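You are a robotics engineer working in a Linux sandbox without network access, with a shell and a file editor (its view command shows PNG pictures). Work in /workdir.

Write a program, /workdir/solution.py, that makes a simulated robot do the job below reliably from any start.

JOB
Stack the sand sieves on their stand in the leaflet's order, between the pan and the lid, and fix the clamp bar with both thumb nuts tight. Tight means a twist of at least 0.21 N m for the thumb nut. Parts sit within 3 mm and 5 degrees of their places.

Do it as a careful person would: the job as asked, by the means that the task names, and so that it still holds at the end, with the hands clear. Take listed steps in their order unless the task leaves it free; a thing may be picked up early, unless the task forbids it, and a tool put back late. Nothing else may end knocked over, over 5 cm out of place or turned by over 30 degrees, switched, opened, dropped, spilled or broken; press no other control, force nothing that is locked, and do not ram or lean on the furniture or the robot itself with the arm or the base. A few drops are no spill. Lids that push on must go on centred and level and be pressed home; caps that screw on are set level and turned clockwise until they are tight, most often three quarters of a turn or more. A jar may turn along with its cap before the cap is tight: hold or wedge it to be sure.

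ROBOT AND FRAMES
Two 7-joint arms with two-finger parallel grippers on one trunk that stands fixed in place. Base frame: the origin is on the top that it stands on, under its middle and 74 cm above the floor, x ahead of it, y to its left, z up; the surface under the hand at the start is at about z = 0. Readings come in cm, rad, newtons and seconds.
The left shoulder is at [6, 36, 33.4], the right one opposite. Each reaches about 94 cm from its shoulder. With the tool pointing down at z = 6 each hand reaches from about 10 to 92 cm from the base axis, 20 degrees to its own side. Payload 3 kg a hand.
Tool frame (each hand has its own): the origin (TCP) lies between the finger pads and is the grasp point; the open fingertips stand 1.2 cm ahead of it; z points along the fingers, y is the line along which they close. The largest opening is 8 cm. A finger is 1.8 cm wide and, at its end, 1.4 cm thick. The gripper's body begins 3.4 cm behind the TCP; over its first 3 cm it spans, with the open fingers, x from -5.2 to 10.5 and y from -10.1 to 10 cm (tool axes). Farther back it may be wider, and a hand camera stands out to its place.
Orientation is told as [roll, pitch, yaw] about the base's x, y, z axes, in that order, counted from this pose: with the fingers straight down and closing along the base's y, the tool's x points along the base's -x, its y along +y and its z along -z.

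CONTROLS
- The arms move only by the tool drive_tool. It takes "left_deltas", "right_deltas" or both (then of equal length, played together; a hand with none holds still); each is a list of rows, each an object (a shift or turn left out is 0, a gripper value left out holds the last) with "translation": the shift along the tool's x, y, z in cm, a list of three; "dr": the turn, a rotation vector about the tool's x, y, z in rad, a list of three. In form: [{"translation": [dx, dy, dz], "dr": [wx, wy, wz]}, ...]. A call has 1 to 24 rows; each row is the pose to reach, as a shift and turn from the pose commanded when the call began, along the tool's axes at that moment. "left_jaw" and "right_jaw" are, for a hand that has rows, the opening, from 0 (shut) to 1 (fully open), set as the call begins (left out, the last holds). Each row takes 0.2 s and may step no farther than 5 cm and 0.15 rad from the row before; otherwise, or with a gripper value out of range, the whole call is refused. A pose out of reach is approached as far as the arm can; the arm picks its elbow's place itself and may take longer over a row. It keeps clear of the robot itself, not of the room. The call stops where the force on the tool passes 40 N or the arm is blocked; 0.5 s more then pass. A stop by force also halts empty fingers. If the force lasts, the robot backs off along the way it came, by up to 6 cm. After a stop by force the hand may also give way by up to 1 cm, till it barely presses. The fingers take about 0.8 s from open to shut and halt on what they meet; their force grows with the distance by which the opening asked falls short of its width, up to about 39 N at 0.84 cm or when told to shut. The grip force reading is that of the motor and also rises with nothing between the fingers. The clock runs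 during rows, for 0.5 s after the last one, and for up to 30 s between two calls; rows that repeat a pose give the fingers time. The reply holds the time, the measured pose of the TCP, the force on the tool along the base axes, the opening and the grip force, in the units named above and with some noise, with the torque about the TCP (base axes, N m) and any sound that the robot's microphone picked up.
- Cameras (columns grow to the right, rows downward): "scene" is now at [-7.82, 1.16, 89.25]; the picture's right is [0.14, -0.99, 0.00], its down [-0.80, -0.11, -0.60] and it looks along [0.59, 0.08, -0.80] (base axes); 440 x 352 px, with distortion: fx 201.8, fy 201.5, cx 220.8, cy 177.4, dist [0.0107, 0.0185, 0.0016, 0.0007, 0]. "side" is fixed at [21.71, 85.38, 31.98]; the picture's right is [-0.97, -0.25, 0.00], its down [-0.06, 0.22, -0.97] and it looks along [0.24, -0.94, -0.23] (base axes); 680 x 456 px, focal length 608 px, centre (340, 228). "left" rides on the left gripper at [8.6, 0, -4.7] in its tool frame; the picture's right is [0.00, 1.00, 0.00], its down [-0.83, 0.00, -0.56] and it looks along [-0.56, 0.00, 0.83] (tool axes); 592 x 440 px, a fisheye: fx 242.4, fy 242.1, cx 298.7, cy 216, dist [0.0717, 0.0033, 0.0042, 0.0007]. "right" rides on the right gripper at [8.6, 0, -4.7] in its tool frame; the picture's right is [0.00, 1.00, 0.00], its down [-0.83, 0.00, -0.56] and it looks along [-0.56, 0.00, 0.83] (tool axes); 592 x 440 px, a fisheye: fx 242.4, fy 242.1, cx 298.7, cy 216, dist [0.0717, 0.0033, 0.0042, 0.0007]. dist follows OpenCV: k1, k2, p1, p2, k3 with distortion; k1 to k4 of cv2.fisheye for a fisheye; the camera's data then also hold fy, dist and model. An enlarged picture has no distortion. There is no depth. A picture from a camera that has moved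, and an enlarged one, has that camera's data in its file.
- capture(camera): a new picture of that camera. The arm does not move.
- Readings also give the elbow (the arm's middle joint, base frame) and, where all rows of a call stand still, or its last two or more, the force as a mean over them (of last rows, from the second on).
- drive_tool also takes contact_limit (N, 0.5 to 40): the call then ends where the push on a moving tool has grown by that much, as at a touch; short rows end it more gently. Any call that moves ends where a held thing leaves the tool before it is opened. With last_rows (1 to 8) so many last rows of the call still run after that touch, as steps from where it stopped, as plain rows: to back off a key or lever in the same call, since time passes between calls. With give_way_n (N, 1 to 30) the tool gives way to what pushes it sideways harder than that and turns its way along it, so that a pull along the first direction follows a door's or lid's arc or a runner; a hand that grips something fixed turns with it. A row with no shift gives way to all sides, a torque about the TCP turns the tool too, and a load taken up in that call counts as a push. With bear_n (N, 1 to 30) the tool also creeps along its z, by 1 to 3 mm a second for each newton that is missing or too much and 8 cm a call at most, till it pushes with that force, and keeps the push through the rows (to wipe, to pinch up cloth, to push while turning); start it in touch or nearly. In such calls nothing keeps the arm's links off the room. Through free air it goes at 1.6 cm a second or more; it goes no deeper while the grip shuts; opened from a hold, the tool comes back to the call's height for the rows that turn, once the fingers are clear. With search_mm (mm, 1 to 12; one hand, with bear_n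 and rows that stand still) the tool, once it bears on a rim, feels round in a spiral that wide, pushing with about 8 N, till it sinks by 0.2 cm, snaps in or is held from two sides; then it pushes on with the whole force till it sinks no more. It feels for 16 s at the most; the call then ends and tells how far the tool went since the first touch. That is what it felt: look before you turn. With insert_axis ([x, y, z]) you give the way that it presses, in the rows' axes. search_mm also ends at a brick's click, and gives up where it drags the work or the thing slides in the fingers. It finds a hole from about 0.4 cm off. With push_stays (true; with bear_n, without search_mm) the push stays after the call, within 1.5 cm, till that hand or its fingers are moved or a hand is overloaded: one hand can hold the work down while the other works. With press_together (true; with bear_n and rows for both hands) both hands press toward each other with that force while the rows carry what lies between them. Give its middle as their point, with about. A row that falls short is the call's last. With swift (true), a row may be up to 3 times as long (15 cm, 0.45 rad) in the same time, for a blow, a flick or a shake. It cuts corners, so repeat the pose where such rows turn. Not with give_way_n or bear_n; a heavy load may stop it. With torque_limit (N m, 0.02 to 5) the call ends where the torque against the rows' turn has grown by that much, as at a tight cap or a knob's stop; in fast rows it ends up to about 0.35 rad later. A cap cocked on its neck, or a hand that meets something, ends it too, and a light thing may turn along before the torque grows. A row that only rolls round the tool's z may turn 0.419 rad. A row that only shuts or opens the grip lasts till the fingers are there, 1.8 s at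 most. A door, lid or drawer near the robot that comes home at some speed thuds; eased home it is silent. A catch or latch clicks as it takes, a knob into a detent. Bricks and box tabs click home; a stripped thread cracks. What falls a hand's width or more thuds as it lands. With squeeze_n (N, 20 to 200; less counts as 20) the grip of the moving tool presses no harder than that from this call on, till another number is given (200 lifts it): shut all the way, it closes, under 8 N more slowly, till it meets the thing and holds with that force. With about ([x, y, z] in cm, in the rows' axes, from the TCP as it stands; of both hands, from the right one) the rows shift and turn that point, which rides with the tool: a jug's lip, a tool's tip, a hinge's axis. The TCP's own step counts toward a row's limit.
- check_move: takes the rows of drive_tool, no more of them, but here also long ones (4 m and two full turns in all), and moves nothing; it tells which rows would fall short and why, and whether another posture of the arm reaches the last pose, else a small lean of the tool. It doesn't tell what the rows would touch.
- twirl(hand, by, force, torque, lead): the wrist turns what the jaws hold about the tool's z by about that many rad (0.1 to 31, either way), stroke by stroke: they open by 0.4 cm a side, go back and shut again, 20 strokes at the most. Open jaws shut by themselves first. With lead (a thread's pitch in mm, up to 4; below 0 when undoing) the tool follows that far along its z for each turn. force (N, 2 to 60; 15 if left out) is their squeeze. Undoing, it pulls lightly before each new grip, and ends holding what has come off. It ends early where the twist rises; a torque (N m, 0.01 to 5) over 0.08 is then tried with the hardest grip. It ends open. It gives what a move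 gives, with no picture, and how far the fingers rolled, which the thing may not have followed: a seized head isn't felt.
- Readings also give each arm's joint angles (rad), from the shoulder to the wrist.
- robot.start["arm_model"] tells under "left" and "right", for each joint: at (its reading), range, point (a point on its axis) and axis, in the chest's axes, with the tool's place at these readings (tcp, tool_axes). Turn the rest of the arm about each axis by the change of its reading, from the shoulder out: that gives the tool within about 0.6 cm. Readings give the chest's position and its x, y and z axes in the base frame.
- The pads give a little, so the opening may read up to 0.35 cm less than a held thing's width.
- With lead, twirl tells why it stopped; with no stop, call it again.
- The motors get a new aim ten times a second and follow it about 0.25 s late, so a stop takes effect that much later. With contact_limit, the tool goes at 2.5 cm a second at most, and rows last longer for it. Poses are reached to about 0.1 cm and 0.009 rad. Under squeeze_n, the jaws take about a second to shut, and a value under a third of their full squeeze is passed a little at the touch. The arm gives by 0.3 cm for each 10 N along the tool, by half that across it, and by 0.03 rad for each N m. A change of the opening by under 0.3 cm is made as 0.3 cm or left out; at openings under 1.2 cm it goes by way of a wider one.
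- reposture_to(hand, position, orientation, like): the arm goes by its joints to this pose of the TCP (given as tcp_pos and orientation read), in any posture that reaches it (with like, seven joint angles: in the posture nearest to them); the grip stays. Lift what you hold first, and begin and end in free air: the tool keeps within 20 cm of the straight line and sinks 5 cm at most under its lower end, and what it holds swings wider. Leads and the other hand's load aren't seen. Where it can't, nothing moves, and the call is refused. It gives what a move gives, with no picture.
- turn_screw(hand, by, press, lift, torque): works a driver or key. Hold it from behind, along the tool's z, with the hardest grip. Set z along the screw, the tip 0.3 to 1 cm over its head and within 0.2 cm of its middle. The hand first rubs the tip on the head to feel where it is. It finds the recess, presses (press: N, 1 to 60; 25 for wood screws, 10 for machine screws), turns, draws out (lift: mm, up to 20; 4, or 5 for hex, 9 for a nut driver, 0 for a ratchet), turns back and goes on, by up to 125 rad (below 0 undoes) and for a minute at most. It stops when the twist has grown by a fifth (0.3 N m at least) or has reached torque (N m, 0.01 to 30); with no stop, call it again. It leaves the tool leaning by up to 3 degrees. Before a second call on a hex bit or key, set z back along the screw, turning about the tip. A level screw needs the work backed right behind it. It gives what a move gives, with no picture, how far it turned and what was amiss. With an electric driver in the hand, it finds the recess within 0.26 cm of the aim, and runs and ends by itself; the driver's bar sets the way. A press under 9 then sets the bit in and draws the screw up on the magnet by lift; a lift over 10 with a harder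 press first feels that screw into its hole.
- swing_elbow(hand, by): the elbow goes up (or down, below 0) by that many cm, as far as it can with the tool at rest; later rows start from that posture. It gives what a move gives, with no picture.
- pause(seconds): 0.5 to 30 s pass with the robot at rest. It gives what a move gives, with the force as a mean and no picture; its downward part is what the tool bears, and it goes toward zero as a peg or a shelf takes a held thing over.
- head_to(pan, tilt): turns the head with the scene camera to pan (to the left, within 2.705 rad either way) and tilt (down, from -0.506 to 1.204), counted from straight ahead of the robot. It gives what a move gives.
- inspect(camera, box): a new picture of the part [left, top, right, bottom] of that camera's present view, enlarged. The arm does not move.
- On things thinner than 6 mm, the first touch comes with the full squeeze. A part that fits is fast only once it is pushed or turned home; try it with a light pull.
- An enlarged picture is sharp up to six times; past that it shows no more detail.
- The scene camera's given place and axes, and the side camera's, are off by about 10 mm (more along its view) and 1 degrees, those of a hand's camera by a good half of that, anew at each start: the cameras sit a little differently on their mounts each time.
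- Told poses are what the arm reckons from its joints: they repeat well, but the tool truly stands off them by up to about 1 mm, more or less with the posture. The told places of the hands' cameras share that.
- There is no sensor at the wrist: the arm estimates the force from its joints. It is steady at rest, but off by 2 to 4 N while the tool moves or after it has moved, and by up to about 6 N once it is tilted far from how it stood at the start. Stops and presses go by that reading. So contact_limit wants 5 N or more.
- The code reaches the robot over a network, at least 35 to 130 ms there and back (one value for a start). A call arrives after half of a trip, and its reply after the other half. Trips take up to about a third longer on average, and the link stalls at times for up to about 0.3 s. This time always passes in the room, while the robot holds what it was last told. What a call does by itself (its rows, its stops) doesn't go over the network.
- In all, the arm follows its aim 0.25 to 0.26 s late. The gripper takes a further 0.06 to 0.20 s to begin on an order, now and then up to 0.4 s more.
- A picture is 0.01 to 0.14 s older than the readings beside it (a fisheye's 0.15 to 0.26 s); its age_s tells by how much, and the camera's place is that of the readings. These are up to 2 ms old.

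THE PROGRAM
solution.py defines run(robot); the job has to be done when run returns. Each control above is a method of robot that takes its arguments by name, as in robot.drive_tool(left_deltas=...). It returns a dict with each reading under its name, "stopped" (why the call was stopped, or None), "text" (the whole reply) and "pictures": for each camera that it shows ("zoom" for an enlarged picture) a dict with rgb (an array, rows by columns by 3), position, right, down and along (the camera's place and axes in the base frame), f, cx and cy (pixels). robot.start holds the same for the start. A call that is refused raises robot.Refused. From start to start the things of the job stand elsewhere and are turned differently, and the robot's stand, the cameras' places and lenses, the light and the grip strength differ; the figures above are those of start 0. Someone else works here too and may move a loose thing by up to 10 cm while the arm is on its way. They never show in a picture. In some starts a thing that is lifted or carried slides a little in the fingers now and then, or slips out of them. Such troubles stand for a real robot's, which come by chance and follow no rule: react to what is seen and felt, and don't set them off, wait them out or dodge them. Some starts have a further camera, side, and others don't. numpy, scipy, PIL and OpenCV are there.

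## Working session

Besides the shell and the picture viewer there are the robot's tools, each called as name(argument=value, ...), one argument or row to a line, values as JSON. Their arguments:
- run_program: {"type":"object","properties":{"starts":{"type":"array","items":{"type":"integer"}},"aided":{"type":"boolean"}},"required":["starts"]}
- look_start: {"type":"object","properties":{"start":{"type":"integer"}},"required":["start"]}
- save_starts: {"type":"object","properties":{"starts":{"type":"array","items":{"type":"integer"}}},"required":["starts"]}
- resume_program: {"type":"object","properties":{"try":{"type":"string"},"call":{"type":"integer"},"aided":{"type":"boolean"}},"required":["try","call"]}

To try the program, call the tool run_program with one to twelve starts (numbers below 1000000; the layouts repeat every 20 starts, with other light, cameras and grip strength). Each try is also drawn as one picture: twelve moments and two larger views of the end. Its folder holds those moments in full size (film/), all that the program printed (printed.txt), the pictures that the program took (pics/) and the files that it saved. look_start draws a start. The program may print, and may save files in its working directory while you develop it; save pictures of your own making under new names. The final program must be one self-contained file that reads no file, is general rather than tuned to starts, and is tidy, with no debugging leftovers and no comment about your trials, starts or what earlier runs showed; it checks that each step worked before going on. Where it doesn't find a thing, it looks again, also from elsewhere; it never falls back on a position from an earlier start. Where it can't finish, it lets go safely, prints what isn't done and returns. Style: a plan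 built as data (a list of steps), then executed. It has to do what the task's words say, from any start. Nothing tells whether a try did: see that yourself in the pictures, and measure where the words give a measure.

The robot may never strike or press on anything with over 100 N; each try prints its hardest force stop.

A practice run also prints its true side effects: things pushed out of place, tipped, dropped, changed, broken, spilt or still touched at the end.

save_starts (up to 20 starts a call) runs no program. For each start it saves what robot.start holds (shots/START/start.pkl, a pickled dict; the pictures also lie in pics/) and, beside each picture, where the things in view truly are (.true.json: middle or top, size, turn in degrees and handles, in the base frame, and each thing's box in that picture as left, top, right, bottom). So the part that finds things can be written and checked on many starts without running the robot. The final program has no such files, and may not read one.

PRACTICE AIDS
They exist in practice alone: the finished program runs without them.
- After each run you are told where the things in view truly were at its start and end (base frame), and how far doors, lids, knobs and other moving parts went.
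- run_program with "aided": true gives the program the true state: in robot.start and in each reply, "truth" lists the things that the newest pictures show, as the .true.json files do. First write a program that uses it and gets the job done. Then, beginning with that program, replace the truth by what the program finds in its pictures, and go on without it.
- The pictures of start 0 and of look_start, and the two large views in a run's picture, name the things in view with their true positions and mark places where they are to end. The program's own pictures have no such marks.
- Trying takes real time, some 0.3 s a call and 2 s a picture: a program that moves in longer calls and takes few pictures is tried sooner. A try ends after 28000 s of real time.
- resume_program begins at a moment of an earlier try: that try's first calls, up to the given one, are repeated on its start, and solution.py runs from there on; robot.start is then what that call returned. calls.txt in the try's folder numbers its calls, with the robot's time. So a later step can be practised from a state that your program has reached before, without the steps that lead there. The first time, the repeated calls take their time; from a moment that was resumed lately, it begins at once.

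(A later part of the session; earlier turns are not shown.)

```bash
cd /workdir && cat src/c_vision.py
```

```text
# ---------------------------------------------------------------- seeing


class View:
    """A picture with its camera. The mount corrects the camera's told place (3) and axes (3)."""

    def __init__(self, picture, mount=np.zeros(6)):
        left, _, right = np.linalg.svd(np.array([picture["right"], picture["down"], picture["along"]]).T)
        self.told = pose(picture["position"], left @ right)
        self.focal = np.array([picture["f"], picture.get("fy", picture["f"])])
        self.centre = np.array([picture["cx"], picture["cy"]])
        self.fisheye = picture["dist"] if picture.get("model") == "fisheye" else None
        self.image = cv2.GaussianBlur(picture["rgb"].astype(np.float32), (0, 0), 0.7)
        self.size = np.array(self.image.shape[1::-1])
        self.camera = None
        self.remount(mount)

    def remount(self, mount):
        self.camera = self.told @ pose(mount[:3], turn(mount[3:]))
        return self

    def project(self, points):
        ray = (points - self.camera[:3, 3]) @ self.camera[:3, :3]
        if self.fisheye is None:
            return ray[..., :2] / np.maximum(ray[..., 2:], 0.1) * self.focal + self.centre
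        side = np.hypot(ray[..., 0], ray[..., 1]) + 1e-9
        angle = np.arctan2(side, ray[..., 2])
        bent = angle * np.polyval([*self.fisheye[::-1], 1], angle ** 2)
        return ray[..., :2] * (bent / side)[..., None] * self.focal + self.centre

    def shows(self, pixels, border=3):
        inside = np.all((pixels > border) & (pixels < self.size - border), -1)
        if self.fisheye is not None:
            inside &= np.linalg.norm((pixels - self.centre) / self.focal, axis=-1) < 1.15
        return inside

    def sample(self, pixels):
        pixels = np.atleast_2d(np.clip(pixels, -9, 9999) - 0.5).astype(np.float32)
        grid = pixels if pixels.ndim == 3 else pixels[None]
        colours = cv2.remap(self.image, grid, None, cv2.INTER_LINEAR, borderMode=cv2.BORDER_REPLICATE)
        return colours.reshape(*pixels.shape[:-1], 3)

    def colours(self, points):
        return self.sample(self.project(points))

    def from_above(self, middle, half, z, cell):
        """The level plane at z as a picture (x down the rows, y along them), and what of it is in view."""
        steps = np.arange(-round(half / cell), round(half / cell) + 1) * cell
        x, y = np.meshgrid(middle[0] + steps, middle[1] + steps, indexing="ij")
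        pixels = self.project(np.dstack([x, y, np.full_like(x, z)]))
        return self.sample(pixels), self.shows(pixels), np.dstack([x, y])


def hue_and_saturation(colours):
    hsv = cv2.cvtColor(np.float32(colours).reshape(1, -1, 3) / 255, cv2.COLOR_RGB2HSV)
    return hsv[0, :, 0].reshape(np.shape(colours)[:-1]), hsv[0, :, 1].reshape(np.shape(colours)[:-1])


def hiding(posts):
    """A test for which points a view can't see for upright cylinders, each given as (x, y, radius, bottom, top)."""
    def hidden(view, points):
        sight = view.camera[:3, 3] - points
        behind = np.zeros(len(points), bool)
        for x, y, radius, bottom, top in posts:
            nearest = np.sum(([x, y] - points[:, :2]) * sight[:, :2], 1) / np.sum(sight[:, :2] ** 2, 1)
            low, high = (np.clip((z - points[:, 2]) / sight[:, 2], 0, 1) for z in (bottom, top))
            passing = points[:, :2] + np.clip(nearest, low, high)[:, None] * sight[:, :2]
            behind |= (np.linalg.norm(passing - [x, y], axis=1) < radius) & (high > 0)
        return behind

    return hidden


class EdgeTrace:
    """The edges that a picture shows within reach of where a model expects them."""

    def __init__(self, view, edges, place, tint, reach, hidden=None):
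        points, normals = carry(place, edges[:, :3]), edges[:, 3:6] @ place[:3, :3].T
        pixels = view.project(points)
        along = view.project(points + 0.01 * np.cross(place[:3, 2], normals)) - pixels
        across = np.c_[along[:, 1], -along[:, 0]] / (np.linalg.norm(along, axis=1)[:, None] + 1e-12)
        across *= np.sign(np.sum((view.project(points + 0.01 * normals) - pixels) * across, 1))[:, None]
        self.scale = np.median(np.linalg.norm(along, axis=1)) / 0.01
        span = int(np.clip(reach * self.scale, 2, 60))
        offsets = np.arange(-span - 1.5, span + 1.6, 0.5)
        profile = view.sample(pixels[:, None] + offsets[None, :, None] * across[:, None]) @ np.float32(tint)
        drop, offsets = profile[:, :-2] - profile[:, 2:], offsets[1:-1]
        drop = np.where(edges[:, 6:] == 0, np.abs(drop), drop * edges[:, 6:])
        peaks = (drop[:, 1:-1] >= drop[:, :-2]) & (drop[:, 1:-1] > drop[:, 2:])
        best = np.argmax(peaks * drop[:, 1:-1] * np.exp(-(offsets[1:-1] / span) ** 2), 1) + 1
        before, peak, after = (drop[np.arange(len(best)), best + k] for k in (-1, 0, 1))
        between = np.clip(0.5 * (before - after) / np.minimum(before - 2 * peak + after, -1e-6), -1, 1)
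        self.expected = view.shows(pixels, span)
        if hidden is not None:
            self.expected &= ~hidden(view, points)
        self.found = self.expected & (peak > 0.8 + 0.015 * np.abs(profile).mean(1)) & peaks.any(1)
        self.view, self.points, self.across = view, edges[self.found, :3], across[self.found]
        self.pixels = (pixels + (offsets[best] + between / 2)[:, None] * across)[self.found]

    def misses(self, place):
        """How far the model's edges lie off the picture's, in pixels."""
        return np.sum((self.view.project(carry(place, self.points)) - self.pixels) * self.across, 1)

    def agreement(self, place):
        close = np.abs(self.misses(place)) < max(0.7, 0.035 * self.scale)
        return close.sum() / max(self.expected.sum(), 0.3 * len(self.expected))


def settle(misses, values, spread, tolerance):
    """Robust least squares, drawn to zero values with the given spreads."""
    for _ in range(4):
        now = misses(values)
        slopes = np.array([(misses(values + 1e-5 * e) - now) / 1e-5 for e in np.eye(len(values))]).T
        weights = 1 / (tolerance ** 2 + now ** 2)
        normal = slopes.T @ (slopes * weights[:, None]) + np.diag(spread ** -2.0)
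        values = values - np.linalg.solve(normal, slopes.T @ (weights * now) + values / spread ** 2)
    return values


def nudged(place, change):
    return pose(place[:3, 3] + change[:3], turn(change[3:]) @ place[:3, :3])


def fit(views, edges, tint, guess, spread, reaches=(0.25, 0.15, 0.08, 0.08), hidden=None):
    """The pose at which the edges match the views, and the share of them that does.

    spread tells how far x, y, z and the turns about them may differ from the guess.
    """
    spread, change = np.maximum(spread, 1e-5), np.zeros(6)
    for reach in reaches:
        traces = [EdgeTrace(view, edges, nudged(guess, change), tint, reach, hidden) for view in views]
        change = settle(lambda c: np.concatenate([t.misses(nudged(guess, c)) for t in traces]),
                        change, spread, max(0.5, 0.2 * reach * traces[0].scale))
    place = nudged(guess, change)
    return place, np.mean([trace.agreement(place) for trace in traces])


def spot(view, edges, tint, middle, half, z, yaws=(0.0,), count=1, cell=0.1):
    """The best matches of a level model with its origin at z, in a square: (score, pose), best first."""
    edges = edges[edges[:, 6] != 0]
    margin = int(np.linalg.norm(edges[:, :2], axis=1).max() / cell) + 2
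    scores = 0
    for height in np.unique(edges[:, 2]):
        colours, shown, places = view.from_above(middle, half + margin * cell, z + height, cell)
        shade = cv2.GaussianBlur(colours @ np.float32(tint), (0, 0), 0.8)
        slopes = np.array(np.gradient(shade))
        slopes *= shown / (np.hypot(*slopes) + 0.7 + 0.025 * colours.mean(2))
        layer = []
        for yaw in yaws:
            rows, turned = edges[edges[:, 2] == height], turn(UP * yaw)[:2, :2].T
            kernel = np.zeros((2 * margin + 1, 2 * margin + 1, 2), np.float32)
            cells = np.round(rows[:, :2] @ turned / cell).astype(int) + margin
            np.add.at(kernel, tuple(cells.T), -rows[:, 6:] * rows[:, 3:5] @ turned)
            layer.append(sum(cv2.filter2D(np.float32(slopes[k]), -1, kernel[..., k]) for k in (0, 1)))
        scores = scores + np.array(layer)[:, margin:-margin, margin:-margin] / len(edges)
    best, places = scores.max(0), places[margin:-margin, margin:-margin]
    matches = []
    for _ in range(count):
        i, j = np.unravel_index(best.argmax(), best.shape)
        matches.append((best[i, j], level([*places[i, j], z], yaws[scores[:, i, j].argmax()])))
        best[np.linalg.norm(places - places[i, j], axis=2) < 2.0] = -1
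    return matches


def looks_like(view, kind, place):
    """Whether the colours at a pose are those of this kind of part."""
    def median(radius, z=0.0):
        return np.median(view.colours(carry(place, circle(radius, z)[:, :3])), 0)

    if kind is BAR:
        face = np.median(view.colours(carry(place, oblong(5, -0.6, 0.6)[:, :3])), 0)
        return np.ptp(face) < 12 + 0.15 * face.max() and face.max() < 170
    if kind is LID:
        disc = median(2.3, -1.85)
        return hue_and_saturation(disc)[1] < 0.25 and median(0.5, -0.3).mean() < 0.65 * disc.mean()
    hue, saturation = hue_and_saturation(median(0.95 if kind is NUT else 2.57))
    if kind is PAN:
        return saturation < 0.22 and median(0.5).mean() > 0.4 * median(2.57).mean()
    return saturation > 0.3 and abs(wrap(hue - kind.hue, 360)) < 24


def candidates(view, kind, middle, half, z, count):
    """Poses in a square where a part of this kind may lie, the likeliest first."""
    yaws = np.radians(np.arange(0, 180, 2)) if kind is BAR else (0.0,)
    matches = spot(view, kind.edges, kind.tint, middle, half, z, yaws, count, 0.1 if half < 8 else 0.15)
    return [place for score, place in matches if score > 0.12]


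def find_part(view, kind, guess, half, posts=(), slant=0.0):
    """The pose of a part within so many cm of the guess and about so far off level, or None."""
    spread = np.array([0.5, 0.5, 0.5, slant, slant, 0] if kind is not BAR else [0.5, 0.5, 0.5, 0.05, 0.05, 0.05])
    guesses = [guess]
    for place in candidates(view, kind, guess[:2, 3], half, guess[2, 3], 3):
        yaw = wrap(yaw_of(place) - yaw_of(guess), np.pi) if kind is BAR else 0
        guesses.append(level(place[:3, 3], yaw_of(guess) + yaw))
    fits = [fit([view], kind.edges, kind.tint, place, spread, (0.5, 0.35, 0.25, 0.15, 0.1, 0.08), hiding(posts))
            for place in guesses]
    fits = [(agreement, place) for place, agreement in fits if agreement > 0.55 and looks_like(view, kind, place)]
    return max(fits, key=lambda match: match[0])[1] if fits else None


def rod_posts(stand):
    return [(*carry(stand, [side * ROD_OFFSET, 0, 0])[:2], ROD_RADIUS + 0.08, 0, STUD_TOP) for side in (-1, 1)]


def fit_stand(views, guess, posts=(), rise=0.0, reaches=(0.25, 0.15, 0.08, 0.08)):
    return fit(views, STAND_EDGES, GREY, guess, np.array([0.5, 0.5, rise, 0, 0, 0.05]), reaches,
               hiding([*posts, *rod_posts(guess)]))


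def find_stand(view, middle, half, stack_top=0.0):
    """The stand's pose (x along its rods) and the share of its edges that match."""
    best = (None, 0.0)
    for _, ring in spot(view, RING[:48] if stack_top else RING, GREY, middle, half, 0.0, count=4, cell=0.12):
        scores, yaws = [], np.radians(np.arange(0, 360, 2))
        for yaw in yaws:
            sides = [view.colours(carry(level(ring[:3, 3], yaw), STAND_EDGES[:, :3] + k * STAND_EDGES[:, 3:6] * STAND_EDGES[:, 6:]))
                     for k in (-0.15, 0.15)]
            scores.append(np.tanh(np.log((sides[0].sum(1) + 9) / (sides[1].sum(1) + 9))).mean())
        guess = level(ring[:3, 3], yaws[np.argmax(scores)])
        stack = [(*ring[:2, 3], 2.8, 0, stack_top)] if stack_top else []
        best = max(best, fit_stand([view], guess, stack, 0.5, (0.35, 0.25, 0.15, 0.1)), key=lambda m: m[1])
    return best


def label_heading(view, place):
    """Where a sieve's two labels face (to within a half turn), and whether an end of one was in view."""
    towards = view.camera[:3, 3] - place[:3, 3]
    angles = np.arctan2(towards[1], towards[0]) + np.radians(np.arange(-62, 62.1, 0.5))
    wall = np.array([[place[:3, 3] + 2.76 * bearing(a) - UP * depth for a in angles]
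                     for depth in np.linspace(0.65, 1.45, 9)])
    colours = view.colours(wall)
    paper = np.clip((0.6 - np.percentile(hue_and_saturation(colours)[1], 30, axis=0)) / 0.25, 0, 1)
    headings = np.radians(np.arange(0, 180, 0.5))
    covered = np.abs(wrap(angles - headings[:, None], np.pi)) < LABEL_HALF_ANGLE
    wrong = np.abs(covered - paper).mean(1)
    best = headings[wrong < wrong.min() + 1e-4]
    return np.angle(np.exp(2j * best).mean()) / 2, paper.mean() > 0.05 and wrong.min() < 0.12


def find_leaflet(view):
    """The middle of the leaflet's lower edge, with x pointing behind it, and how well it matched."""
    cell, reach = 0.25, 100
    colours, shown, places = view.from_above((50, 0), 55, 0.2, cell)
    saturation = hue_and_saturation(colours)[1]
    paper = np.float32((saturation < 0.25) & (colours.mean(2) > 0.55 * np.median(colours.mean(2)[shown])) & shown)
    paper[places[..., 0] < 35] = 0
    x, y = (np.mgrid[-reach:reach + 1, -reach:reach + 1] * cell)
    best = (None, -1.0)
    for yaw in np.radians(np.arange(-30, 30.1, 1)):
        behind, aside = x * np.cos(yaw) + y * np.sin(yaw), np.abs(y * np.cos(yaw) - x * np.sin(yaw))
        strip = (behind > 0) & (behind < 0.8)
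        sheet, ends = strip & (aside < LEAFLET_HALF), strip & (np.abs(aside - LEAFLET_HALF - 1.5) < 1.5)
        table = (behind < 0) & (behind > -0.8) & (aside < LEAFLET_HALF)
        scores = cv2.filter2D(paper, -1, np.float32(1.0 * sheet - ends - table) / sheet.sum())
        if scores.max() > best[1]:
            best = (level([*places[np.unravel_index(scores.argmax(), scores.shape)], 0], yaw), scores.max())
    return best


def on_leaflet(leaflet, to_right, upward):
    return carry(leaflet, np.stack([upward * np.sin(LEAFLET_LEAN), -to_right, upward * np.cos(LEAFLET_LEAN)], -1))


def read_leaflet(view, leaflet):
    """The sieves' colours in the order of the leaflet's steps, or None where they can't be made out."""
    order, patch = [], np.mgrid[-2:2.01:0.1, -1.6:1.61:0.1]
    for to_right, upward in LEAFLET_SIEVE_CELLS:
        hue, saturation = hue_and_saturation(view.colours(on_leaflet(leaflet, to_right + patch[0], upward + patch[1])))
        shares = {name: np.mean((np.abs(wrap(hue - HUES[name], 360)) < 24) & (saturation > 0.45)) for name in HUES}
        order.append(max(shares, key=shares.get))
        if shares[order[-1]] < 0.25:
            return None
    return order if len(set(order)) == len(SIEVES) else None
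```

```bash
cd /workdir && cat src/d_motion.py src/e_arm.py
```

```text
# ---------------------------------------------------------------- planning the arms' moves

HAND_SPHERES = np.array([(0, y, -6.5, 3.0) for y in (-7.2, -3.6, 0, 3.6, 7.2)]
                        + [(8.6, 0, -5.4, 2.2), (5.5, 0, -6.0, 2.2), (-3.2, 0, -7.0, 2.0), (0, 0, -12.5, 4.8),
                           (0, -4.2, -0.3, 1.5), (0, 4.2, -0.3, 1.5)])
COLUMN_RADIUS, COLUMN_TOP, MAST_RADIUS = 10.0, 30.0, 8.0


def turns(axis, angles):
    """The rotation matrices about one axis by an array of angles."""
    skew, angles = np.cross(np.eye(3), axis), np.asarray(angles)[..., None, None]
    return np.eye(3) + np.sin(angles) * skew + (1 - np.cos(angles)) * (skew @ skew)


def angle_about(axis, start, end):
    along = (start @ axis) * (end @ axis)
    return np.arctan2(np.cross(start, end) @ axis, np.sum(start * end, -1) - along)


def two_turns(outer, inner, start, end):
    """The two pairs of angles about crossing axes that take start to end; NaN where there are none."""
    cosine, normal = outer @ inner, np.cross(outer, inner)
    u = (end @ outer - cosine * (start @ inner)) / (1 - cosine ** 2)
    v = (start @ inner - cosine * (end @ outer)) / (1 - cosine ** 2)
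    rest = (np.sum(start * start, -1) - u * u - v * v - 2 * u * v * cosine) / (normal @ normal)
    rest = np.sqrt(np.where(rest >= 0, rest, np.nan))
    halfway = [u[:, None] * outer + v[:, None] * inner + side * rest[:, None] * normal for side in (1, -1)]
    return [(angle_about(outer, middle, end), angle_about(inner, start, middle)) for middle in halfway]


class Chain:
    """The joints of an arm. Its methods take arrays of postures, seven angles each."""

    def __init__(self, model, chest):
        self.rest = np.array(model["at"])
        self.low, self.high = np.array(model["range"]).T
        self.points = carry(chest, model["point"])
        self.axes = np.array([unit(chest[:3, :3] @ axis) for axis in model["axis"]])
        self.rest_tool = chest @ pose(model["tcp"], np.array(model["tool_axes"]).T)
        self.shoulder, self.elbow, self.wrist = self.points[[0, 3, 4]]
        forearm = self.axes[4] * (self.axes[4] @ (self.elbow - self.wrist))
        self.arm_spheres = [(2, (self.shoulder + self.points[2]) / 2, 7.5), (2, self.points[2], 7.0),
                            *[(3, self.wrist + share * forearm, 7.0) for share in (1, 0.66, 0.33, 0)],
                            (6, carry(self.rest_tool, [0, 0, -21]), 5.5)]

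    def links(self, joints):
        """How each link has moved from where it was at rest."""
        moved = [np.eye(4)]
        for k in range(7):
            step = np.zeros((*np.shape(joints)[:-1], 4, 4))
            step[..., :3, :3], step[..., 3, 3] = turns(self.axes[k], joints[..., k] - self.rest[k]), 1
            step[..., :3, 3] = self.points[k] - step[..., :3, :3] @ self.points[k]
            moved.append(moved[-1] @ step)
        return moved[1:]

    def tool(self, joints):
        return self.links(joints)[6] @ self.rest_tool

    def spheres(self, joints, load=()):
        """Centres and radii of spheres that fill the arm, the hand and its load."""
        links = self.links(joints)
        spheres = self.arm_spheres + [(6, carry(self.rest_tool, s[:3]), s[3]) for s in [*HAND_SPHERES, *load]]
        centres = [links[k][..., :3, :3] @ centre + links[k][..., :3, 3] for k, centre, _ in spheres]
        return np.stack(centres, -2), np.array([radius for _, _, radius in spheres])

    def postures(self, target):
        """Postures that put the tool at the target, over the whole range of the last joint."""
        axes, last = self.axes, np.arange(self.low[6], self.high[6], 0.02)
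        moved = target @ np.linalg.inv(self.rest_tool)
        hand = moved[:3, :3] @ turns(axes[6], self.rest[6] - last)
        inward = self.shoulder - carry(moved, self.points[6]) - hand @ (self.wrist - self.points[6])
        lower, upper = self.wrist - self.elbow, self.shoulder - self.elbow
        cosine = (lower @ lower + upper @ upper - np.sum(inward ** 2, 1)) / np.sqrt(4 * (lower @ lower) * (upper @ upper))
        bend = angle_about(axes[3], lower, upper)
        fourth = bend - np.sign(bend) * np.arccos(np.where(np.abs(cosine) <= 1, cosine, np.nan))
        found = []
        for fifth, sixth in two_turns(axes[4], axes[5], np.einsum("nji,nj->ni", hand, inward),
                                      turns(axes[3], -fourth) @ upper - lower):
            upper_arm = hand @ turns(axes[5], -sixth) @ turns(axes[4], -fifth) @ turns(axes[3], -fourth)
            for first, second in two_turns(axes[0], axes[1], np.tile(axes[2], (len(last), 1)), upper_arm @ axes[2]):
                third = angle_about(axes[2], axes[1],
                                    turns(axes[1], -second) @ turns(axes[0], -first) @ upper_arm @ axes[1])
                found.append(self.rest + np.c_[first, second, third, fourth, fifth, sixth, last - self.rest[6]])
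        middle = (self.low + self.high) / 2
        found = middle + wrap(np.vstack(found) - middle)
        return found[self.margin(found) > 0]

    def margin(self, joints):
        return np.minimum(joints - self.low, self.high - joints).min(-1)


def gap_to_post(centres, middle, radius, top):
    aside, above = np.linalg.norm(centres[..., :2] - middle[:2], axis=-1) - radius, centres[..., 2] - top
    return np.where((aside > 0) & (above > 0), np.hypot(aside, above), np.maximum(aside, above))


@dataclass
class Room:
    """What an arm has to keep clear of. The floor stays high until the things on the table are known."""
    floor: float = LEAFLET_TOP + 1
    stand: np.ndarray = None
    leaflet: np.ndarray = None
    other_arm: tuple = None

    def clearance(self, chain, joints, load=()):
        centres, radii = chain.spheres(joints, load)
        own_column = gap_to_post(centres, chain.shoulder, COLUMN_RADIUS, COLUMN_TOP)
        own_column[..., :4] = np.inf
        gaps = [centres[..., 2] - self.floor, own_column + 1.0,
                gap_to_post(centres, np.zeros(2), MAST_RADIUS, 100),
                gap_to_post(centres, chain.shoulder * [1, -1, 1], COLUMN_RADIUS + 5, COLUMN_TOP + 12),
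                70 - np.abs(centres[..., 1]), 78 - centres[..., 0]]
        if self.stand is not None:
            gaps += [gap_to_post(centres, carry(self.stand, [x, 0, 0]), radius, STUD_TOP)
                     for x, radius in ((-ROD_OFFSET, ROD_RADIUS), (0, PAN.radius), (ROD_OFFSET, ROD_RADIUS))]
        if self.leaflet is not None:
            behind, aside, up = np.moveaxis(carry(np.linalg.inv(self.leaflet), centres), -1, 0)
            front = up * np.sin(LEAFLET_LEAN) - behind * np.cos(LEAFLET_LEAN)
            faces = np.maximum(front, up - LEAFLET_TOP), np.abs(aside) - LEAFLET_HALF
            gaps.append(np.hypot(*np.maximum(faces, 0)) + np.minimum(np.maximum(*faces), 0))
        if self.other_arm is not None:
            gaps += [np.linalg.norm(centres - centre, axis=-1) - radius - 1 for centre, radius in zip(*self.other_arm)]
        return (np.min(gaps, 0) - radii).min(-1)


def plan_posture(chain, room, start, way, load=()):
    """The best posture at the first pose of a way along which the tool is then driven, and its cost.

    Only the first pose has to keep above the floor; a way that ends on the stand may enter it.
    """
    first = joints = chain.postures(way[0])
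    if not len(first):
        return None, np.inf
    ease = np.minimum((chain.margin(first) - 0.05) / 0.2, (room.clearance(chain, first, load) - 0.5) / 3)
    on_stand = room.stand is not None and apart(way[-1], room.stand) < ROD_OFFSET + 1
    close = replace(room, floor=-10, stand=None if on_stand else room.stand)
    for target in way[1:]:
        following = chain.postures(target)
        if not len(following):
            return None, np.inf
        change = np.abs(joints[:, None] - following).max(2)
        joints = following[change.argmin(1)]
        ease = np.min([ease, (chain.margin(joints) - 0.05) / 0.2, (close.clearance(chain, joints) - 0.5) / 3,
                       np.where(change.min(1) < 0.9, 1, -1)], 0)
    awkward = first[:, :5] ** 2 @ [0.05, 0.15, 0.05, 0, 0.05]
    costs = np.where(ease > 0, 1 - np.sqrt(np.clip(ease, 0, 1)) + awkward + 0.03 * np.abs(first - start).sum(1), np.inf)
    return first[costs.argmin()], costs.min()


def plan_route(chain, room, start, goal, load, random):
    """Postures to pass through on a clear way from start to goal, or None."""
    ends = room.clearance(chain, np.array([start, goal]), load)
    shares = np.linspace(0, 1, 12)[:, None]
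    wanted = np.interp(np.arange(36), [0, 6, 29, 35], [min(ends[0], 3), 3, 3, min(ends[1], 3)])

    def judge(vias):
        stops = np.concatenate([np.broadcast_to(start, vias[:, :1].shape), vias,
                                np.broadcast_to(goal, vias[:, :1].shape)], 1)
        path = np.concatenate([stops[:, [k]] * (1 - shares) + stops[:, [k + 1]] * shares for k in range(3)], 1)
        gaps, tool = room.clearance(chain, path, load), chain.tool(path)
        sunk = tool[:, [0, -1], 2, 3].min(1, keepdims=True) - tool[..., 2, 3]
        travel = np.linalg.norm(np.diff(tool[..., :3, 3], axis=1), axis=2).sum(1)
        costs = (np.sum(np.maximum(wanted - gaps, 0) ** 2 + np.maximum(sunk - 1, 0) ** 2, 1) + 0.03 * travel
                 + 0.3 * np.sum(np.diff(stops, axis=1) ** 2, (1, 2)) + 2 * (1 + tool[..., 2, 2]).mean(1))
        return costs, (gaps - wanted).min(1), gaps.min(1)

    straight = np.linspace(start, goal, 4)[1:-1]
    if judge(straight[None])[1][0] > -0.7:
        return [goal]
    for first_spread in (0.3, 0.5, 0.8):
        middle, spread = straight, first_spread
        for _ in range(14):
            tries = np.clip(middle + spread * random.normal(size=(120, 2, 7)), chain.low + 0.07, chain.high - 0.07)
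            best = tries[np.argsort(judge(tries)[0])[:16]]
            middle, spread = best.mean(0), 0.4 * spread + 0.7 * best.std(0)
        if judge(best[:1])[2][0] > min(ends.min() - 0.3, 1.5):
            return [*best[0], goal]
    return None


# ---------------------------------------------------------------- the arms


class Arm:
    """An arm with its hand camera. aim is the pose last commanded, tool the one last read."""

    def __init__(self, robot, side):
        start = robot.start
        self.robot, self.side, self.sign = robot, side, 1 if side == "left" else -1
        self.chain = Chain(start["arm_model"][side], pose(start["chest position"], np.array(start["chest axes"]).T))
        self.read(start)
        self.aim, self.first_tool, self.lens = self.tool, self.tool, View(start["pictures"][side])
        self.mount = np.zeros(6)
        self.held = None
        self.way_out = []
        self.parked = self.at_rest = False

    def read(self, reply):
        def reading(name):
            return np.array(reply[f"{self.side}_{name}"])

        axes = Rotation.from_euler("xyz", reading("orientation")).as_matrix() @ FINGERS_DOWN
        self.tool, self.joints = pose(reading("tcp_pos"), axes), reading("joint angles")
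        self.opening, self.force = float(reading("opening")), reading("force")
        return reply

    def rows_to(self, target, step=3.0):
        shift, twist = carry(np.linalg.inv(self.aim), target[:3, 3]), turn_between(self.aim, target)
        count = int(np.clip(np.ceil(max(np.linalg.norm(shift) / step, np.linalg.norm(twist) / 0.12)), 1, 24))
        return {f"{self.side}_deltas": [{"translation": (shift * k / count).tolist(), "dr": (twist * k / count).tolist()}
                                        for k in range(1, count + 1)]}

    def can_drive(self, target):
        return "fall short" not in self.robot.check_move(**self.rows_to(target))["text"]

    def drive(self, target, step=3.0, **options):
        """Moves the tool straight to the target. Tells why it stopped early, if it did."""
        reply = self.read(self.robot.drive_tool(**self.rows_to(target, step), **options))
        self.parked = self.at_rest = False
        if "out of reach" in reply["text"] and np.linalg.norm((self.tool - target)[:3, 3]) > 0.3:
            self.aim = self.tool
            raise Trouble(f"the {self.side} arm fell short of {target[:3, 3].round(1)}")
        self.aim = self.tool if reply["stopped"] else target
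        return reply["stopped"]

    def glide(self, target, limit=10):
        """Moves the tool straight to the target, where nothing should be in the way."""
        stopped = self.drive(target, contact_limit=limit)
        if stopped:
            raise Trouble(f"the {self.side} hand stopped at {self.tool[:3, 3].round(1)}: {stopped}")

    def set_jaws(self, width, rows=4):
        still = [{"translation": [0, 0, 0]}] * rows
        self.read(self.robot.drive_tool(**{f"{self.side}_deltas": still, f"{self.side}_jaw": min(width / 8, 1.0)}))

    def swing(self, joints, target=None, halvings=3):
        """Goes by the joints to a posture, in halves where the tool's path bows or the whole move is refused."""
        path = self.chain.tool(np.linspace(self.joints, joints, 9))[:, :3, 3]
        bow = np.linalg.norm(path - np.linspace(path[0], path[-1], 9), axis=1).max()
        target = self.chain.tool(joints) if target is None else target
        orientation = Rotation.from_matrix(target[:3, :3] @ FINGERS_DOWN).as_euler("xyz")
        reply = None
        if bow < 12 and path[:, 2].min() > path[[0, -1], 2].min() - 3:
            with suppress(self.robot.Refused):
                reply = self.read(self.robot.reposture_to(hand=self.side, position=target[:3, 3].tolist(),
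                                                          orientation=orientation.tolist(), like=joints.tolist()))
        if reply is None and not halvings:
            raise NoRoute(f"the {self.side} arm can't go by its joints to {target[:3, 3].round(1)}")
        if reply is None:
            self.swing((self.joints + joints) / 2, None, halvings - 1)
            return self.swing(joints, target, halvings - 1)
        self.parked = self.at_rest = False
        self.aim = self.tool if reply["stopped"] else target
        if reply["stopped"]:
            raise Trouble(f"the {self.side} arm stopped at {self.tool[:3, 3].round(1)}: {reply['stopped']}")

    def load(self):
        """Spheres in the tool's frame that fill the part that is held."""
        return self.held.kind.spheres() if self.held else ()

    def posts(self):
        """The fingers, as upright cylinders that hide what is behind them."""
        tips = carry(self.tool, [[0, side * (self.opening / 2 + 0.9), 1.2] for side in (-1, 1)])
        return [(x, y, 1.2, z, z + 5) for x, y, z in tips]

    def look(self, middle=None, radius=None):
        """The camera's whole view, or an enlarged one of level circles round one or more points."""
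        if not self.at_rest:
            self.read(self.robot.pause(seconds=0.5))
            self.at_rest = True
        if middle is None:
            return View(self.robot.capture(camera=self.side)["pictures"][self.side], self.mount)
        outline = np.vstack([circle(radius, z, count=16)[:, :3] + point
                             for z in (-0.5, 0.5) for point in np.atleast_2d(middle)])
        pixels = self.lens.remount(self.mount).project(carry(self.first_tool @ np.linalg.inv(self.tool), outline))
        corner = np.clip(pixels.min(0), 0, self.lens.size - 40)
        box = [*corner, *np.clip(pixels.max(0), corner + 40, self.lens.size)]
        reply = self.robot.inspect(camera=self.side, box=[int(value) for value in box])
        return View(reply["pictures"]["zoom"], self.mount)


def calibrate(views, stands):
    """The camera's mount that makes views of the stand agree, the stand's pose and the share of edges that match.

    stands holds the stand's pose as each view alone shows it.
    """
    first = at_height(stands[0], 0)

    def solved(values):
        for view in views:
            view.remount(values[:6])
        return nudged(first, [values[6], values[7], values[8], 0, 0, values[9]])

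    def traces_at(places, reach):
        return [EdgeTrace(view, STAND_EDGES, place, GREY, reach, hiding(rod_posts(place)))
                for view, place in zip(views, places)]

    def misses(values):
        stand = solved(values)
        return np.concatenate([trace.misses(stand) for trace in traces])

    values, spread = np.zeros(10), np.array([0.8] * 3 + [0.02] * 3 + [3, 3, 0.05, 0.1])
    traces = traces_at(stands, 0.08)
    for tolerance in (20, 3, 0.7):
        values = settle(misses, values, spread, tolerance)
    traces = traces_at([solved(values)] * len(views), 0.08)
    values = settle(misses, values, spread, 0.7)
    stand = solved(values)
    return values[:6], stand, min(trace.agreement(stand) for trace in traces)
```

```bash
cd /workdir && cat src/f_job.py; cat dev/logger.py dev/x1.py dev/x3.py dev/util.py dev/build.sh
```

```text
# ---------------------------------------------------------------- the job

TRAVEL_FLOOR = 3.8
HOVER = 24.0
JAW_ROOM = 1.8
PASSING_ANGLES = np.radians([-28.5, 28.5, 151.5, 208.5])    # off the line of the rods, at which a hand fits between them
CALIBRATION_VIEWS = [(-100, 0, 0, 24), (-10, 12, 0, 30), (0, -2, 12, 27), (10, 0, 0, 33), (90, 0, 0, 24), (180, 0, 0, 24)]
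LOOKOUTS = [(37, 28, 180), (36, 22, 0), (38, 4, 180), (40, 45, 180), (46, 30, 90)]


class Job:
    def __init__(self, robot):
        self.robot = robot
        self.left, self.right = self.arms = [Arm(robot, side) for side in ("left", "right")]
        self.room = Room()
        self.random = np.random.default_rng(0)
        self.order = None
        self.wanted = [PAN, *SIEVES.values(), LID, BAR, NUT, NUT]
        self.loose, self.stack = [], []

    # ---- getting about

    def other(self, arm):
        return self.right if arm is self.left else self.left

    def parking(self, arm):
        place = downward((36, 46 * arm.sign, 50), np.pi)
        return plan_posture(arm.chain, Room(), arm.chain.rest, [place])[0], place

    def plan_way(self, arm, way, load=None):
        """The posture in which to begin a way, and its cost, with the other arm parked."""
        other = self.other(arm)
        room = replace(self.room, other_arm=other.chain.spheres(self.parking(other)[0]))
        return plan_posture(arm.chain, room, arm.joints, way, arm.load() if load is None else load)

    def back_out(self, arm):
        while arm.way_out:
            arm.drive(arm.way_out.pop())

    def swing_to(self, arm, joints, target):
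        self.back_out(arm)
        other = self.other(arm)
        room = replace(self.room, other_arm=other.chain.spheres(other.joints, other.load()))
        for _ in range(3):
            route = plan_route(arm.chain, room, arm.joints, joints, arm.load(), self.random)
            if route:
                with suppress(NoRoute):
                    for via in route[:-1]:
                        arm.swing(via)
                    return arm.swing(joints, target)
        raise NoRoute(f"the {arm.side} arm found no clear route to {target[:3, 3].round(1)}")

    def park(self, arm):
        if not arm.parked:
            self.swing_to(arm, *self.parking(arm))
            arm.parked = True

    def travel(self, arm, joints, target):
        self.park(self.other(arm))
        self.swing_to(arm, joints, target)

    def visit(self, arm, target):
        """Takes the hand to a pose in free air; tells whether it got there."""
        joints, cost = self.plan_way(arm, [target])
        try:
            if np.isfinite(cost):
                self.travel(arm, joints, target)
        except NoRoute:
            return False
        return np.isfinite(cost)

    def clear_hands(self):
        for arm in self.arms:
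            arm.drive(at_height(arm.aim, max(arm.aim[2, 3], self.room.floor + 8)))
        for arm in self.arms:
            self.park(arm)

    # ---- finding things

    def stack_top(self):
        return self.stack[-1].pose[2, 3] if self.stack else STAND_TOP

    def search_stand(self, arm):
        for x, y, heading in [(38, 4, 180), (36, 0, 0), *LOOKOUTS]:
            if self.visit(arm, downward((x, y * arm.sign, 33), np.radians(heading))):
                stand, agreement = find_stand(arm.look(), (x - 4, y * arm.sign), 24, self.stack and self.stack_top())
                if agreement > 0.4:
                    stand, agreement = find_stand(arm.look(carry(stand, 2 * UP), 9), stand[:2, 3], 3,
                                                  self.stack and self.stack_top())
                if agreement > 0.6:
                    self.room.stand, self.room.floor = at_height(stand, 0), TRAVEL_FLOOR
                    return
        raise Trouble("the stand is nowhere to be seen")

    def calibrate_camera(self, arm):
        """Finds how the hand's camera sits, from views of the stand all round and from aside."""
        if self.room.stand is None:
            self.search_stand(arm)
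        middle = self.room.stand[:3, 3]
        inward = np.arctan2(*(arm.chain.shoulder - middle)[1::-1])
        views, stands = [], []
        for heading, nearer, aside, z in CALIBRATION_VIEWS:
            place = middle + turn(UP * inward) @ [nearer, -aside * arm.sign, z]
            if self.visit(arm, downward(place, inward + np.radians(heading) * arm.sign)):
                view = arm.look(middle + 2 * UP, 7.5).remount(np.zeros(6))
                stand, agreement = find_stand(view, middle[:2], 3)
                if agreement > 0.6:
                    views.append(view)
                    stands.append(stand)
        agreement = 0
        if len(views) >= 4:
            mount, stand, agreement = calibrate(views, stands)
        if agreement < 0.6:
            self.room.stand = None
            raise Trouble(f"the {arm.side} camera's views of the stand do not agree")
        arm.mount, self.room.stand = mount, stand

    def study_leaflet(self):
        arm = self.right
        for y in (-6, -22, 10):
            facing = downward((40, y, 36), np.pi) @ pose(axes=turn([0, -0.6, 0]))
            if self.visit(arm, facing):
                view = arm.look()
                leaflet, score = find_leaflet(view)
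                self.order = read_leaflet(view, leaflet) if score > 0.7 else None
                if self.order:
                    self.room.leaflet = leaflet
                    return
        raise Trouble("the leaflet could not be read")

    def may_lie_at(self, place):
        behind, aside, _ = carry(np.linalg.inv(self.room.leaflet), place[:3, 3])
        return apart(place, self.room.stand) > 4 and (behind < 0 or abs(aside) > LEAFLET_HALF)

    def look_closely(self, arm, part):
        """Measures a loose part anew; tells whether it still lies about where it was."""
        view = arm.look(part.outline(), part.kind.radius + 1.5)
        place = find_part(view, part.kind, part.pose, 1.5, arm.posts())
        if place is not None:
            part.pose = place
            if part.kind in SIEVES.values():
                heading, seen = label_heading(view, place)
                if seen or not part.label_seen:
                    part.pose, part.label_seen = level(place[:3, 3], heading - np.pi / 2), seen
        return place is not None

    def survey(self, arm, kinds):
        """Notes the parts of these kinds that the camera shows from where it is."""
        whole = arm.look()
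        middle = carry(arm.tool, [-3, 0, 0])[:2]
        for kind in dict.fromkeys(kinds):
            found = []
            for guess in candidates(whole, kind, middle, min(26, arm.tool[2, 3] + 6), kind.lying_top, 8):
                if len(found) < self.wanted.count(kind) and self.may_lie_at(guess) and looks_like(whole, kind, guess):
                    part = Part(kind, guess)
                    if self.look_closely(arm, part) and all(apart(part.pose, f.pose) > kind.radius for f in found):
                        found.append(part)
            earlier = [part for part in self.loose if part.kind is kind
                       and all(apart(part.pose, new.pose) > 2 for new in found)]
            self.loose = [part for part in self.loose if part.kind is not kind]
            self.loose += (found + earlier)[:self.wanted.count(kind)]

    def missing(self, kinds):
        return [kind for kind in kinds if sum(part.kind is kind for part in self.loose) < self.wanted.count(kind)]

    def search_parts(self, kinds, first_arm):
        for x, y, heading in LOOKOUTS:
            for arm in (first_arm, self.other(first_arm)):
                if self.missing(kinds) and self.visit(arm, downward((x, y * arm.sign, 28), np.radians(heading) * arm.sign)):
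                    self.survey(arm, self.missing(kinds))
        if self.missing(kinds):
            raise Trouble("not found: " + ", ".join(kind.name for kind in self.missing(kinds)))

    def find_parts(self):
        self.search_parts([PAN, LID, BAR, NUT], self.right)
        self.search_parts(list(SIEVES.values()), self.left)

    # ---- picking up

    def ways_to_grasp(self, arm, part):
        """Ways down to a loose part with room for the fingers, each with a cost."""
        kind, yaw = part.kind, yaw_of(part.pose)
        if kind is BAR:
            headings = [(yaw, 0), (yaw + np.pi, 0)]
        else:
            labelled = kind in SIEVES.values()
            headings = [(heading, 1.5 * labelled) for heading in np.radians(np.arange(0, 360, 20))]
            headings += [(yaw + angle, 0) for angle in PASSING_ANGLES if labelled]
        outward = (part.pose[:3, 3] - arm.chain.shoulder) * [1, 1, 0]
        for heading, cost in headings:
            grasp = downward(part.pose[:3, 3] - UP * kind.grip_depth, heading)
            fingers = carry(grasp, [[0, side * (kind.grip_width + JAW_ROOM + 1.6) / 2, 0] for side in (-1, 1)])
            room = min([np.linalg.norm((other.outline()[:, None] - fingers)[..., :2], axis=2).min() - other.kind.radius
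                        for other in self.loose if other is not part] + [3])
            if room < 1.2:
                continue
            cost += 0.2 * (3 - room)
            if np.linalg.norm(outward) < 21.5:
                gate = shifted(at_height(grasp, 7.7), 22.5 * unit(outward) - outward)
                yield [gate, at_height(grasp, 6.3), grasp], cost
            else:
                yield [at_height(grasp, 10.5), grasp], cost
                yield [at_height(grasp, 7.7), grasp], cost + 0.2

    def ways_to_seat(self, seat, kind):
        """The tool's ways down to where a part is to sit."""
        angles = (0, np.pi) if kind is BAR else PASSING_ANGLES
        ends = [downward(seat[:3, 3] - UP * kind.grip_depth, yaw_of(seat) + angle) for angle in angles]
        return [[at_height(end, HOVER), end] for end in ends]

    def plan_grasp(self, kind, seat):
        """The arm, part, posture and way that serve best to fetch a part of this kind for its seat."""
        options = []
        for arm in self.arms:
            seating = min(self.plan_way(arm, way, kind.spheres())[1] for way in self.ways_to_seat(seat, kind))
            for part in [part for part in self.loose if part.kind is kind and np.isfinite(seating)]:
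                stretch = max(0, np.linalg.norm((part.pose[:3, 3] - arm.chain.shoulder)[:2]) - 45) / 20
                for way, cost in self.ways_to_grasp(arm, part):
                    joints, effort = self.plan_way(arm, way, kind.spheres())
                    options.append((seating + stretch + cost + effort, arm, part, joints, way))
        best = min(options, key=lambda option: option[0], default=[np.inf])
        if not np.isfinite(best[0]):
            raise Trouble(f"no hand can take the {kind.name} from where it lies to its place")
        return best[1:]

    def reach_over(self, kind, seat):
        """Brings a hand over a part of this kind and gives the arm, the part and the pose of the grasp."""
        for _ in range(6):
            if not any(part.kind is kind for part in self.loose):
                self.search_parts([kind], self.left if kind in SIEVES.values() else self.right)
            arm, part, joints, way = self.plan_grasp(kind, seat)
            self.travel(arm, joints, way[0])
            arm.set_jaws(kind.grip_width + JAW_ROOM, 1)
            for before, above in zip(way, way[1:-1]):
                arm.way_out.append(before)
                arm.drive(above)
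            planned = part.pose
            if not self.look_closely(arm, part):
                self.loose.remove(part)
                continue
            twist = wrap(yaw_of(part.pose) - yaw_of(planned), np.pi)
            grasp = downward(part.pose[:3, 3] - UP * kind.grip_depth, yaw_of(way[-1]) + twist)
            if apart(part.pose, planned) < 1.0 and abs(twist) < 0.2 and arm.can_drive(grasp):
                return arm, part, grasp
        raise Trouble(f"no hand got over the {kind.name}")

    def pick_up(self, kind, seat):
        arm, part, grasp = self.reach_over(kind, seat)
        above = at_height(grasp, arm.aim[2, 3])
        arm.drive(above)
        arm.way_out.append(above)
        arm.glide(grasp)
        arm.set_jaws(0, 5)
        if abs(arm.opening - kind.grip_width) > 0.5:
            raise Trouble(f"the fingers shut to {arm.opening} cm on the {kind.name}")
        self.loose.remove(part)
        arm.held, part.in_hand = part, np.linalg.inv(arm.tool) @ part.pose
        self.back_out(arm)
        self.look_at_held(arm)
        return arm

    def look_at_held(self, arm, view=None):
        """Measures how the part sits in the fingers."""
        part = arm.held
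        part.pose = arm.tool @ part.in_hand
        view = view or arm.look(part.outline(), part.kind.radius + 0.8)
        place = find_part(view, part.kind, part.pose, 1.0, arm.posts(), slant=0.1)
        if place is None:
            raise Trouble(f"the {part.kind.name} is not seen in the fingers")
        part.pose, part.in_hand = place, np.linalg.inv(arm.tool) @ place

    # ---- stacking

    def look_at_stand(self, arm):
        guess = self.room.stand
        view = arm.look(carry(guess, 2 * UP), 7.5)
        stack = [(*guess[:2, 3], PAN.radius + 0.1, 0, self.stack_top())] if self.stack else []
        stand, agreement = fit_stand([view], guess, stack, 0, (0.5, 0.35, 0.25, 0.15, 0.08, 0.08))
        if agreement < 0.55:
            raise Trouble("the stand is not where it was")
        self.room.stand = stand

    def hover(self, arm, seat):
        """Brings the held part over its seat, facing as the leaflet shows it where it can."""
        part, options = arm.held, []
        for way in self.ways_to_seat(seat, part.kind):
            joints, cost = self.plan_way(arm, way)
            askew = abs(wrap(yaw_of(way[-1] @ part.in_hand) - yaw_of(seat), np.pi))
            options.append((cost + 2 * askew * part.label_seen, joints, way[0]))
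        _, joints, target = min(options, key=lambda option: option[0])
        self.travel(arm, joints, target)

    def aligned(self, arm, seat, lift):
        """The aim that puts the held part so far over the seat, allowing for how the arm lags its aim."""
        error = seat[:3, 3] + UP * lift - (arm.tool @ arm.held.in_hand)[:3, 3]
        return shifted(arm.aim, error)

    def stack_part(self, kind):
        seat = at_height(self.room.stand, self.stack_top() + kind.rise)
        arm = self.pick_up(kind, seat)
        part = arm.held
        self.hover(arm, seat)
        self.look_at_stand(arm)
        seat = at_height(self.room.stand, seat[2, 3])
        self.look_at_held(arm)
        arm.drive(self.aligned(arm, seat, part.pose[2, 3] - seat[2, 3]))
        arm.way_out.append(arm.aim)
        arm.glide(self.aligned(arm, seat, 4))
        below = self.stack[-1] if self.stack else None
        view = arm.look([seat[:3, 3] + 4 * UP, seat[:3, 3] - kind.rise * UP], 3.8)
        self.look_at_held(arm, view)
        posts = [*arm.posts(), *rod_posts(self.room.stand), (*part.pose[:2, 3], 2.85, part.pose[2, 3] - 2.8, part.pose[2, 3])]
        edges, tint, guess = (below.kind.edges, below.kind.tint, below.pose) if below else (RING, GREY, self.room.stand)
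        place, agreement = fit([view], edges, tint, guess, np.array([0.3, 0.3, 0.02, 0, 0, 0]), hidden=hiding(posts))
        say('  inhand', part.in_hand[:3, 3], 'tilt %.1f' % np.degrees(tilt_of(part.pose)), 'below-guess', (place - guess)[:3, 3], agreement)
        if agreement > 0.5:
            seat = pose([*place[:2, 3], seat[2, 3]], seat[:3, :3])
        arm.glide(self.aligned(arm, seat, 1.2))
        stopped = arm.drive(self.aligned(arm, seat, -0.6), step=0.2, contact_limit=8)
        say('  seated', (arm.tool @ part.in_hand - seat)[:3, 3], arm.force, stopped)
        part.pose = arm.tool @ part.in_hand
        arm.set_jaws(kind.grip_width + 1.2)
        arm.held = None
        arm.glide(shifted(arm.aim, 4 * UP))
        view = arm.look(part.pose[:3, 3], 4)
        place = find_part(view, kind, part.pose, 0.5, [*arm.posts(), *rod_posts(self.room.stand)], slant=0.05)
        say('  after', None if place is None else ((place - seat)[:3, 3], place[2, 3], np.degrees(tilt_of(place))))
        part.pose = part.pose if place is None else level(place[:3, 3])
        self.stack.append(part)
        self.wanted.remove(kind)
        self.back_out(arm)


import time, pickle, json
np.set_printoptions(precision=2,suppress=True,linewidth=220)
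T0=time.time()
LOG=open('log.txt','w')
def log(*a): print('%.0f'%(time.time()-T0),*a,file=LOG,flush=True)
def say(*a): print('%.0f'%(time.time()-T0),*a); log('SAY',*a)
class Logged:
    def __init__(s,r): s.r=r; s.start=r.start; s.Refused=r.Refused; s.n=0; s.last=None
    def __getattr__(s,name):
        f=getattr(s.r,name)
        def call(**k):
            s.n+=1
            short={a:(np.round(v[-1]['translation'],2).tolist(),np.round(v[-1].get('dr',[0]),3).tolist(),len(v)) if a.endswith('deltas') else np.round(v,2).tolist() if isinstance(v,(list,float)) else v for a,v in k.items()}
            try: rep=f(**k)
            except s.Refused as e:
                log(s.n,name,short,'REFUSED',e); raise
            side=k.get('hand') or ('left' if 'left_deltas' in k else 'right' if 'right_deltas' in k else None)
            odd=[l for l in rep['text'].split('\n') if not l.startswith(('left_','right_','chest','head','time'))]
            if 'truth' in rep: s.truth=rep['truth']
            extra=''
            if side and side+'_tcp_pos' in rep: extra='t%.1f p%s o%s q%s F%s T%s w%s'%(rep['time'],rep[side+'_tcp_pos'],rep[side+'_orientation'],np.array(rep[side+'_joint angles']),rep[side+'_force'],rep[side+'_ft_torque'],rep[side+'_opening'])
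            log(s.n,name,short,'->',extra,odd if name not in('inspect','capture') else '')
            return rep
        return call
def truth_of(j,name):
    t=getattr(j.robot,'truth',None) or j.robot.start.get('truth') or []
    t=t['things'] if isinstance(t,dict) else t
    return [(x['centre'],x['yaw'],x.get('tilt')) for x in t if name in x['name']]
def snap(j,tag):
    d=dict(room=(j.room.floor,j.room.stand,j.room.leaflet),order=j.order,wanted=[k.name for k in j.wanted],
           loose=[(p.kind.name,p.pose,p.label_seen) for p in j.loose],stack=[(p.kind.name,p.pose,p.label_seen) for p in j.stack],
           arms=[(a.mount,a.aim,a.parked,a.way_out,a.held and (a.held.kind.name,a.held.pose,a.held.label_seen,a.held.in_hand)) for a in j.arms],
           start={k:v for k,v in j.robot.start.items() if k!='truth'},call=j.robot.n)
    d['start']['pictures']={k:dict(v,rgb=v['rgb'][:0] if 0 else np.zeros_like(v['rgb'])) for k,v in d['start']['pictures'].items() if k in('left','right')}
    import gzip; pickle.dump(d,gzip.open(f'snap_{tag}.pkl.gz','wb')); log('SNAP',tag,'call',j.robot.n)
def restore(robot,path):
    import gzip; d=pickle.load(gzip.open(path)); now=robot.start; r=Logged(robot); r.start=d['start']; r.n=d['call']; j=Job(r)
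    K={k.name:k for k in j.wanted}
    j.room.floor,j.room.stand,j.room.leaflet=d['room']; j.order=d['order']; j.wanted=[K[n] for n in d['wanted']]
    j.loose=[Part(K[n],*a) for n,*a in d['loose']]; j.stack=[Part(K[n],*a) for n,*a in d['stack']]
    rep=robot.pause(seconds=0.5)
    for a,(m,aim,pk,wo,h) in zip(j.arms,d['arms']):
        a.read(rep); a.mount,a.aim,a.parked,a.way_out=m,aim,pk,wo; a.held=h and Part(K[h[0]],*h[1:])
    return j
def run(robot):
    j=Job(Logged(robot))
    j.clear_hands(); j.study_leaflet(); say(j.order,carry(j.room.leaflet,[9.65,0,0]),np.degrees(yaw_of(j.room.leaflet)))
    for a in (j.left,j.right):
        j.calibrate_camera(a); say(a.side,a.mount[:3],np.degrees(a.mount[3:]),j.room.stand[:3,3],np.degrees(yaw_of(j.room.stand)))
    j.find_parts()
    for p in j.loose: say(p.kind.name,p.pose[:3,3],np.degrees([yaw_of(p.pose),tilt_of(p.pose)]),p.label_seen)
    snap(j,'found')
    for k in [PAN]+[SIEVES[c] for c in j.order]+[LID]:
        say(k.name); j.stack_part(k); snap(j,k.name.split()[0])
def run(robot):
    j=restore(robot,'/workdir/runs/012_start0/snap_found.pkl.gz')
    for k in [PAN]+[SIEVES[c] for c in j.order]+[LID]:
        say(k.name); j.stack_part(k); snap(j,k.name.split()[0])
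import json,glob,time,pickle,sys
import numpy as np, cv2
np.set_printoptions(precision=2,suppress=True,linewidth=200)
def src(*names):
    g={}
    exec(compile(''.join(open(f).read() for f in sorted(glob.glob('/workdir/src/*.py'))),'all','exec'),g); return g
def load(path):
    d=json.load(open(path.replace('.png','.json'))); d['rgb']=cv2.imread(path)[:,:,::-1].copy(); return d
def draw(v,pts,scale=1,im=None,col=(0,0,255)):
    if im is None: im=cv2.resize(np.clip(v.image,0,255).astype(np.uint8),None,fx=scale,fy=scale,interpolation=cv2.INTER_CUBIC)[:,:,::-1].copy()
    for p in v.project(pts):
        if np.all(abs(p)<5000): cv2.circle(im,tuple(int(x) for x in ((p*scale-0.5)*16)),12,col,-1,cv2.LINE_AA,4)
    return im
def sheet(ims,cols,path):
    h=max(i.shape[0] for i in ims); w=max(i.shape[1] for i in ims)
    W=np.zeros((h*((len(ims)+cols-1)//cols),w*cols,3),np.uint8)
    for k,i in enumerate(ims): W[h*(k//cols):h*(k//cols)+i.shape[0],w*(k%cols):w*(k%cols)+i.shape[1]]=i
    cv2.imwrite(path,W)
import gzip
def snapof(path): return pickle.load(gzip.open(path))
CAM_IN_TOOL=None
def tool_of(g,v,start,side):
    lens=g['View'](start['pictures'][side]); 
    from scipy.spatial.transform import Rotation
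    t0=g['pose'](start[side+'_tcp_pos'],Rotation.from_euler('xyz',start[side+'_orientation']).as_matrix()@g['FINGERS_DOWN'])
    return lens,t0
def overlay(g,v,edges,place,tint,hidden=None,reach=0.08):
    im=(255*(np.clip(v.image,0,255)/255)**0.6).astype(np.uint8)[:,:,::-1].copy()
    tr=g['EdgeTrace'](v,edges,place,tint,reach,hidden)
    draw(v,g['carry'](place,edges[:,:3]),im=im,col=(255,255,255))
    m=np.abs(tr.misses(place))
    for p,e in zip(tr.pixels,m): cv2.circle(im,tuple(int(x) for x in ((p-0.5)*16)),30,(0,255,0) if e<max(0.7,0.035*tr.scale) else (0,0,255),-1,cv2.LINE_AA,4)
    return im
#!/bin/bash
cd /workdir; cat src/*.py "$@" > solution.py; python3 -m py_compile solution.py && wc -l solution.py
```

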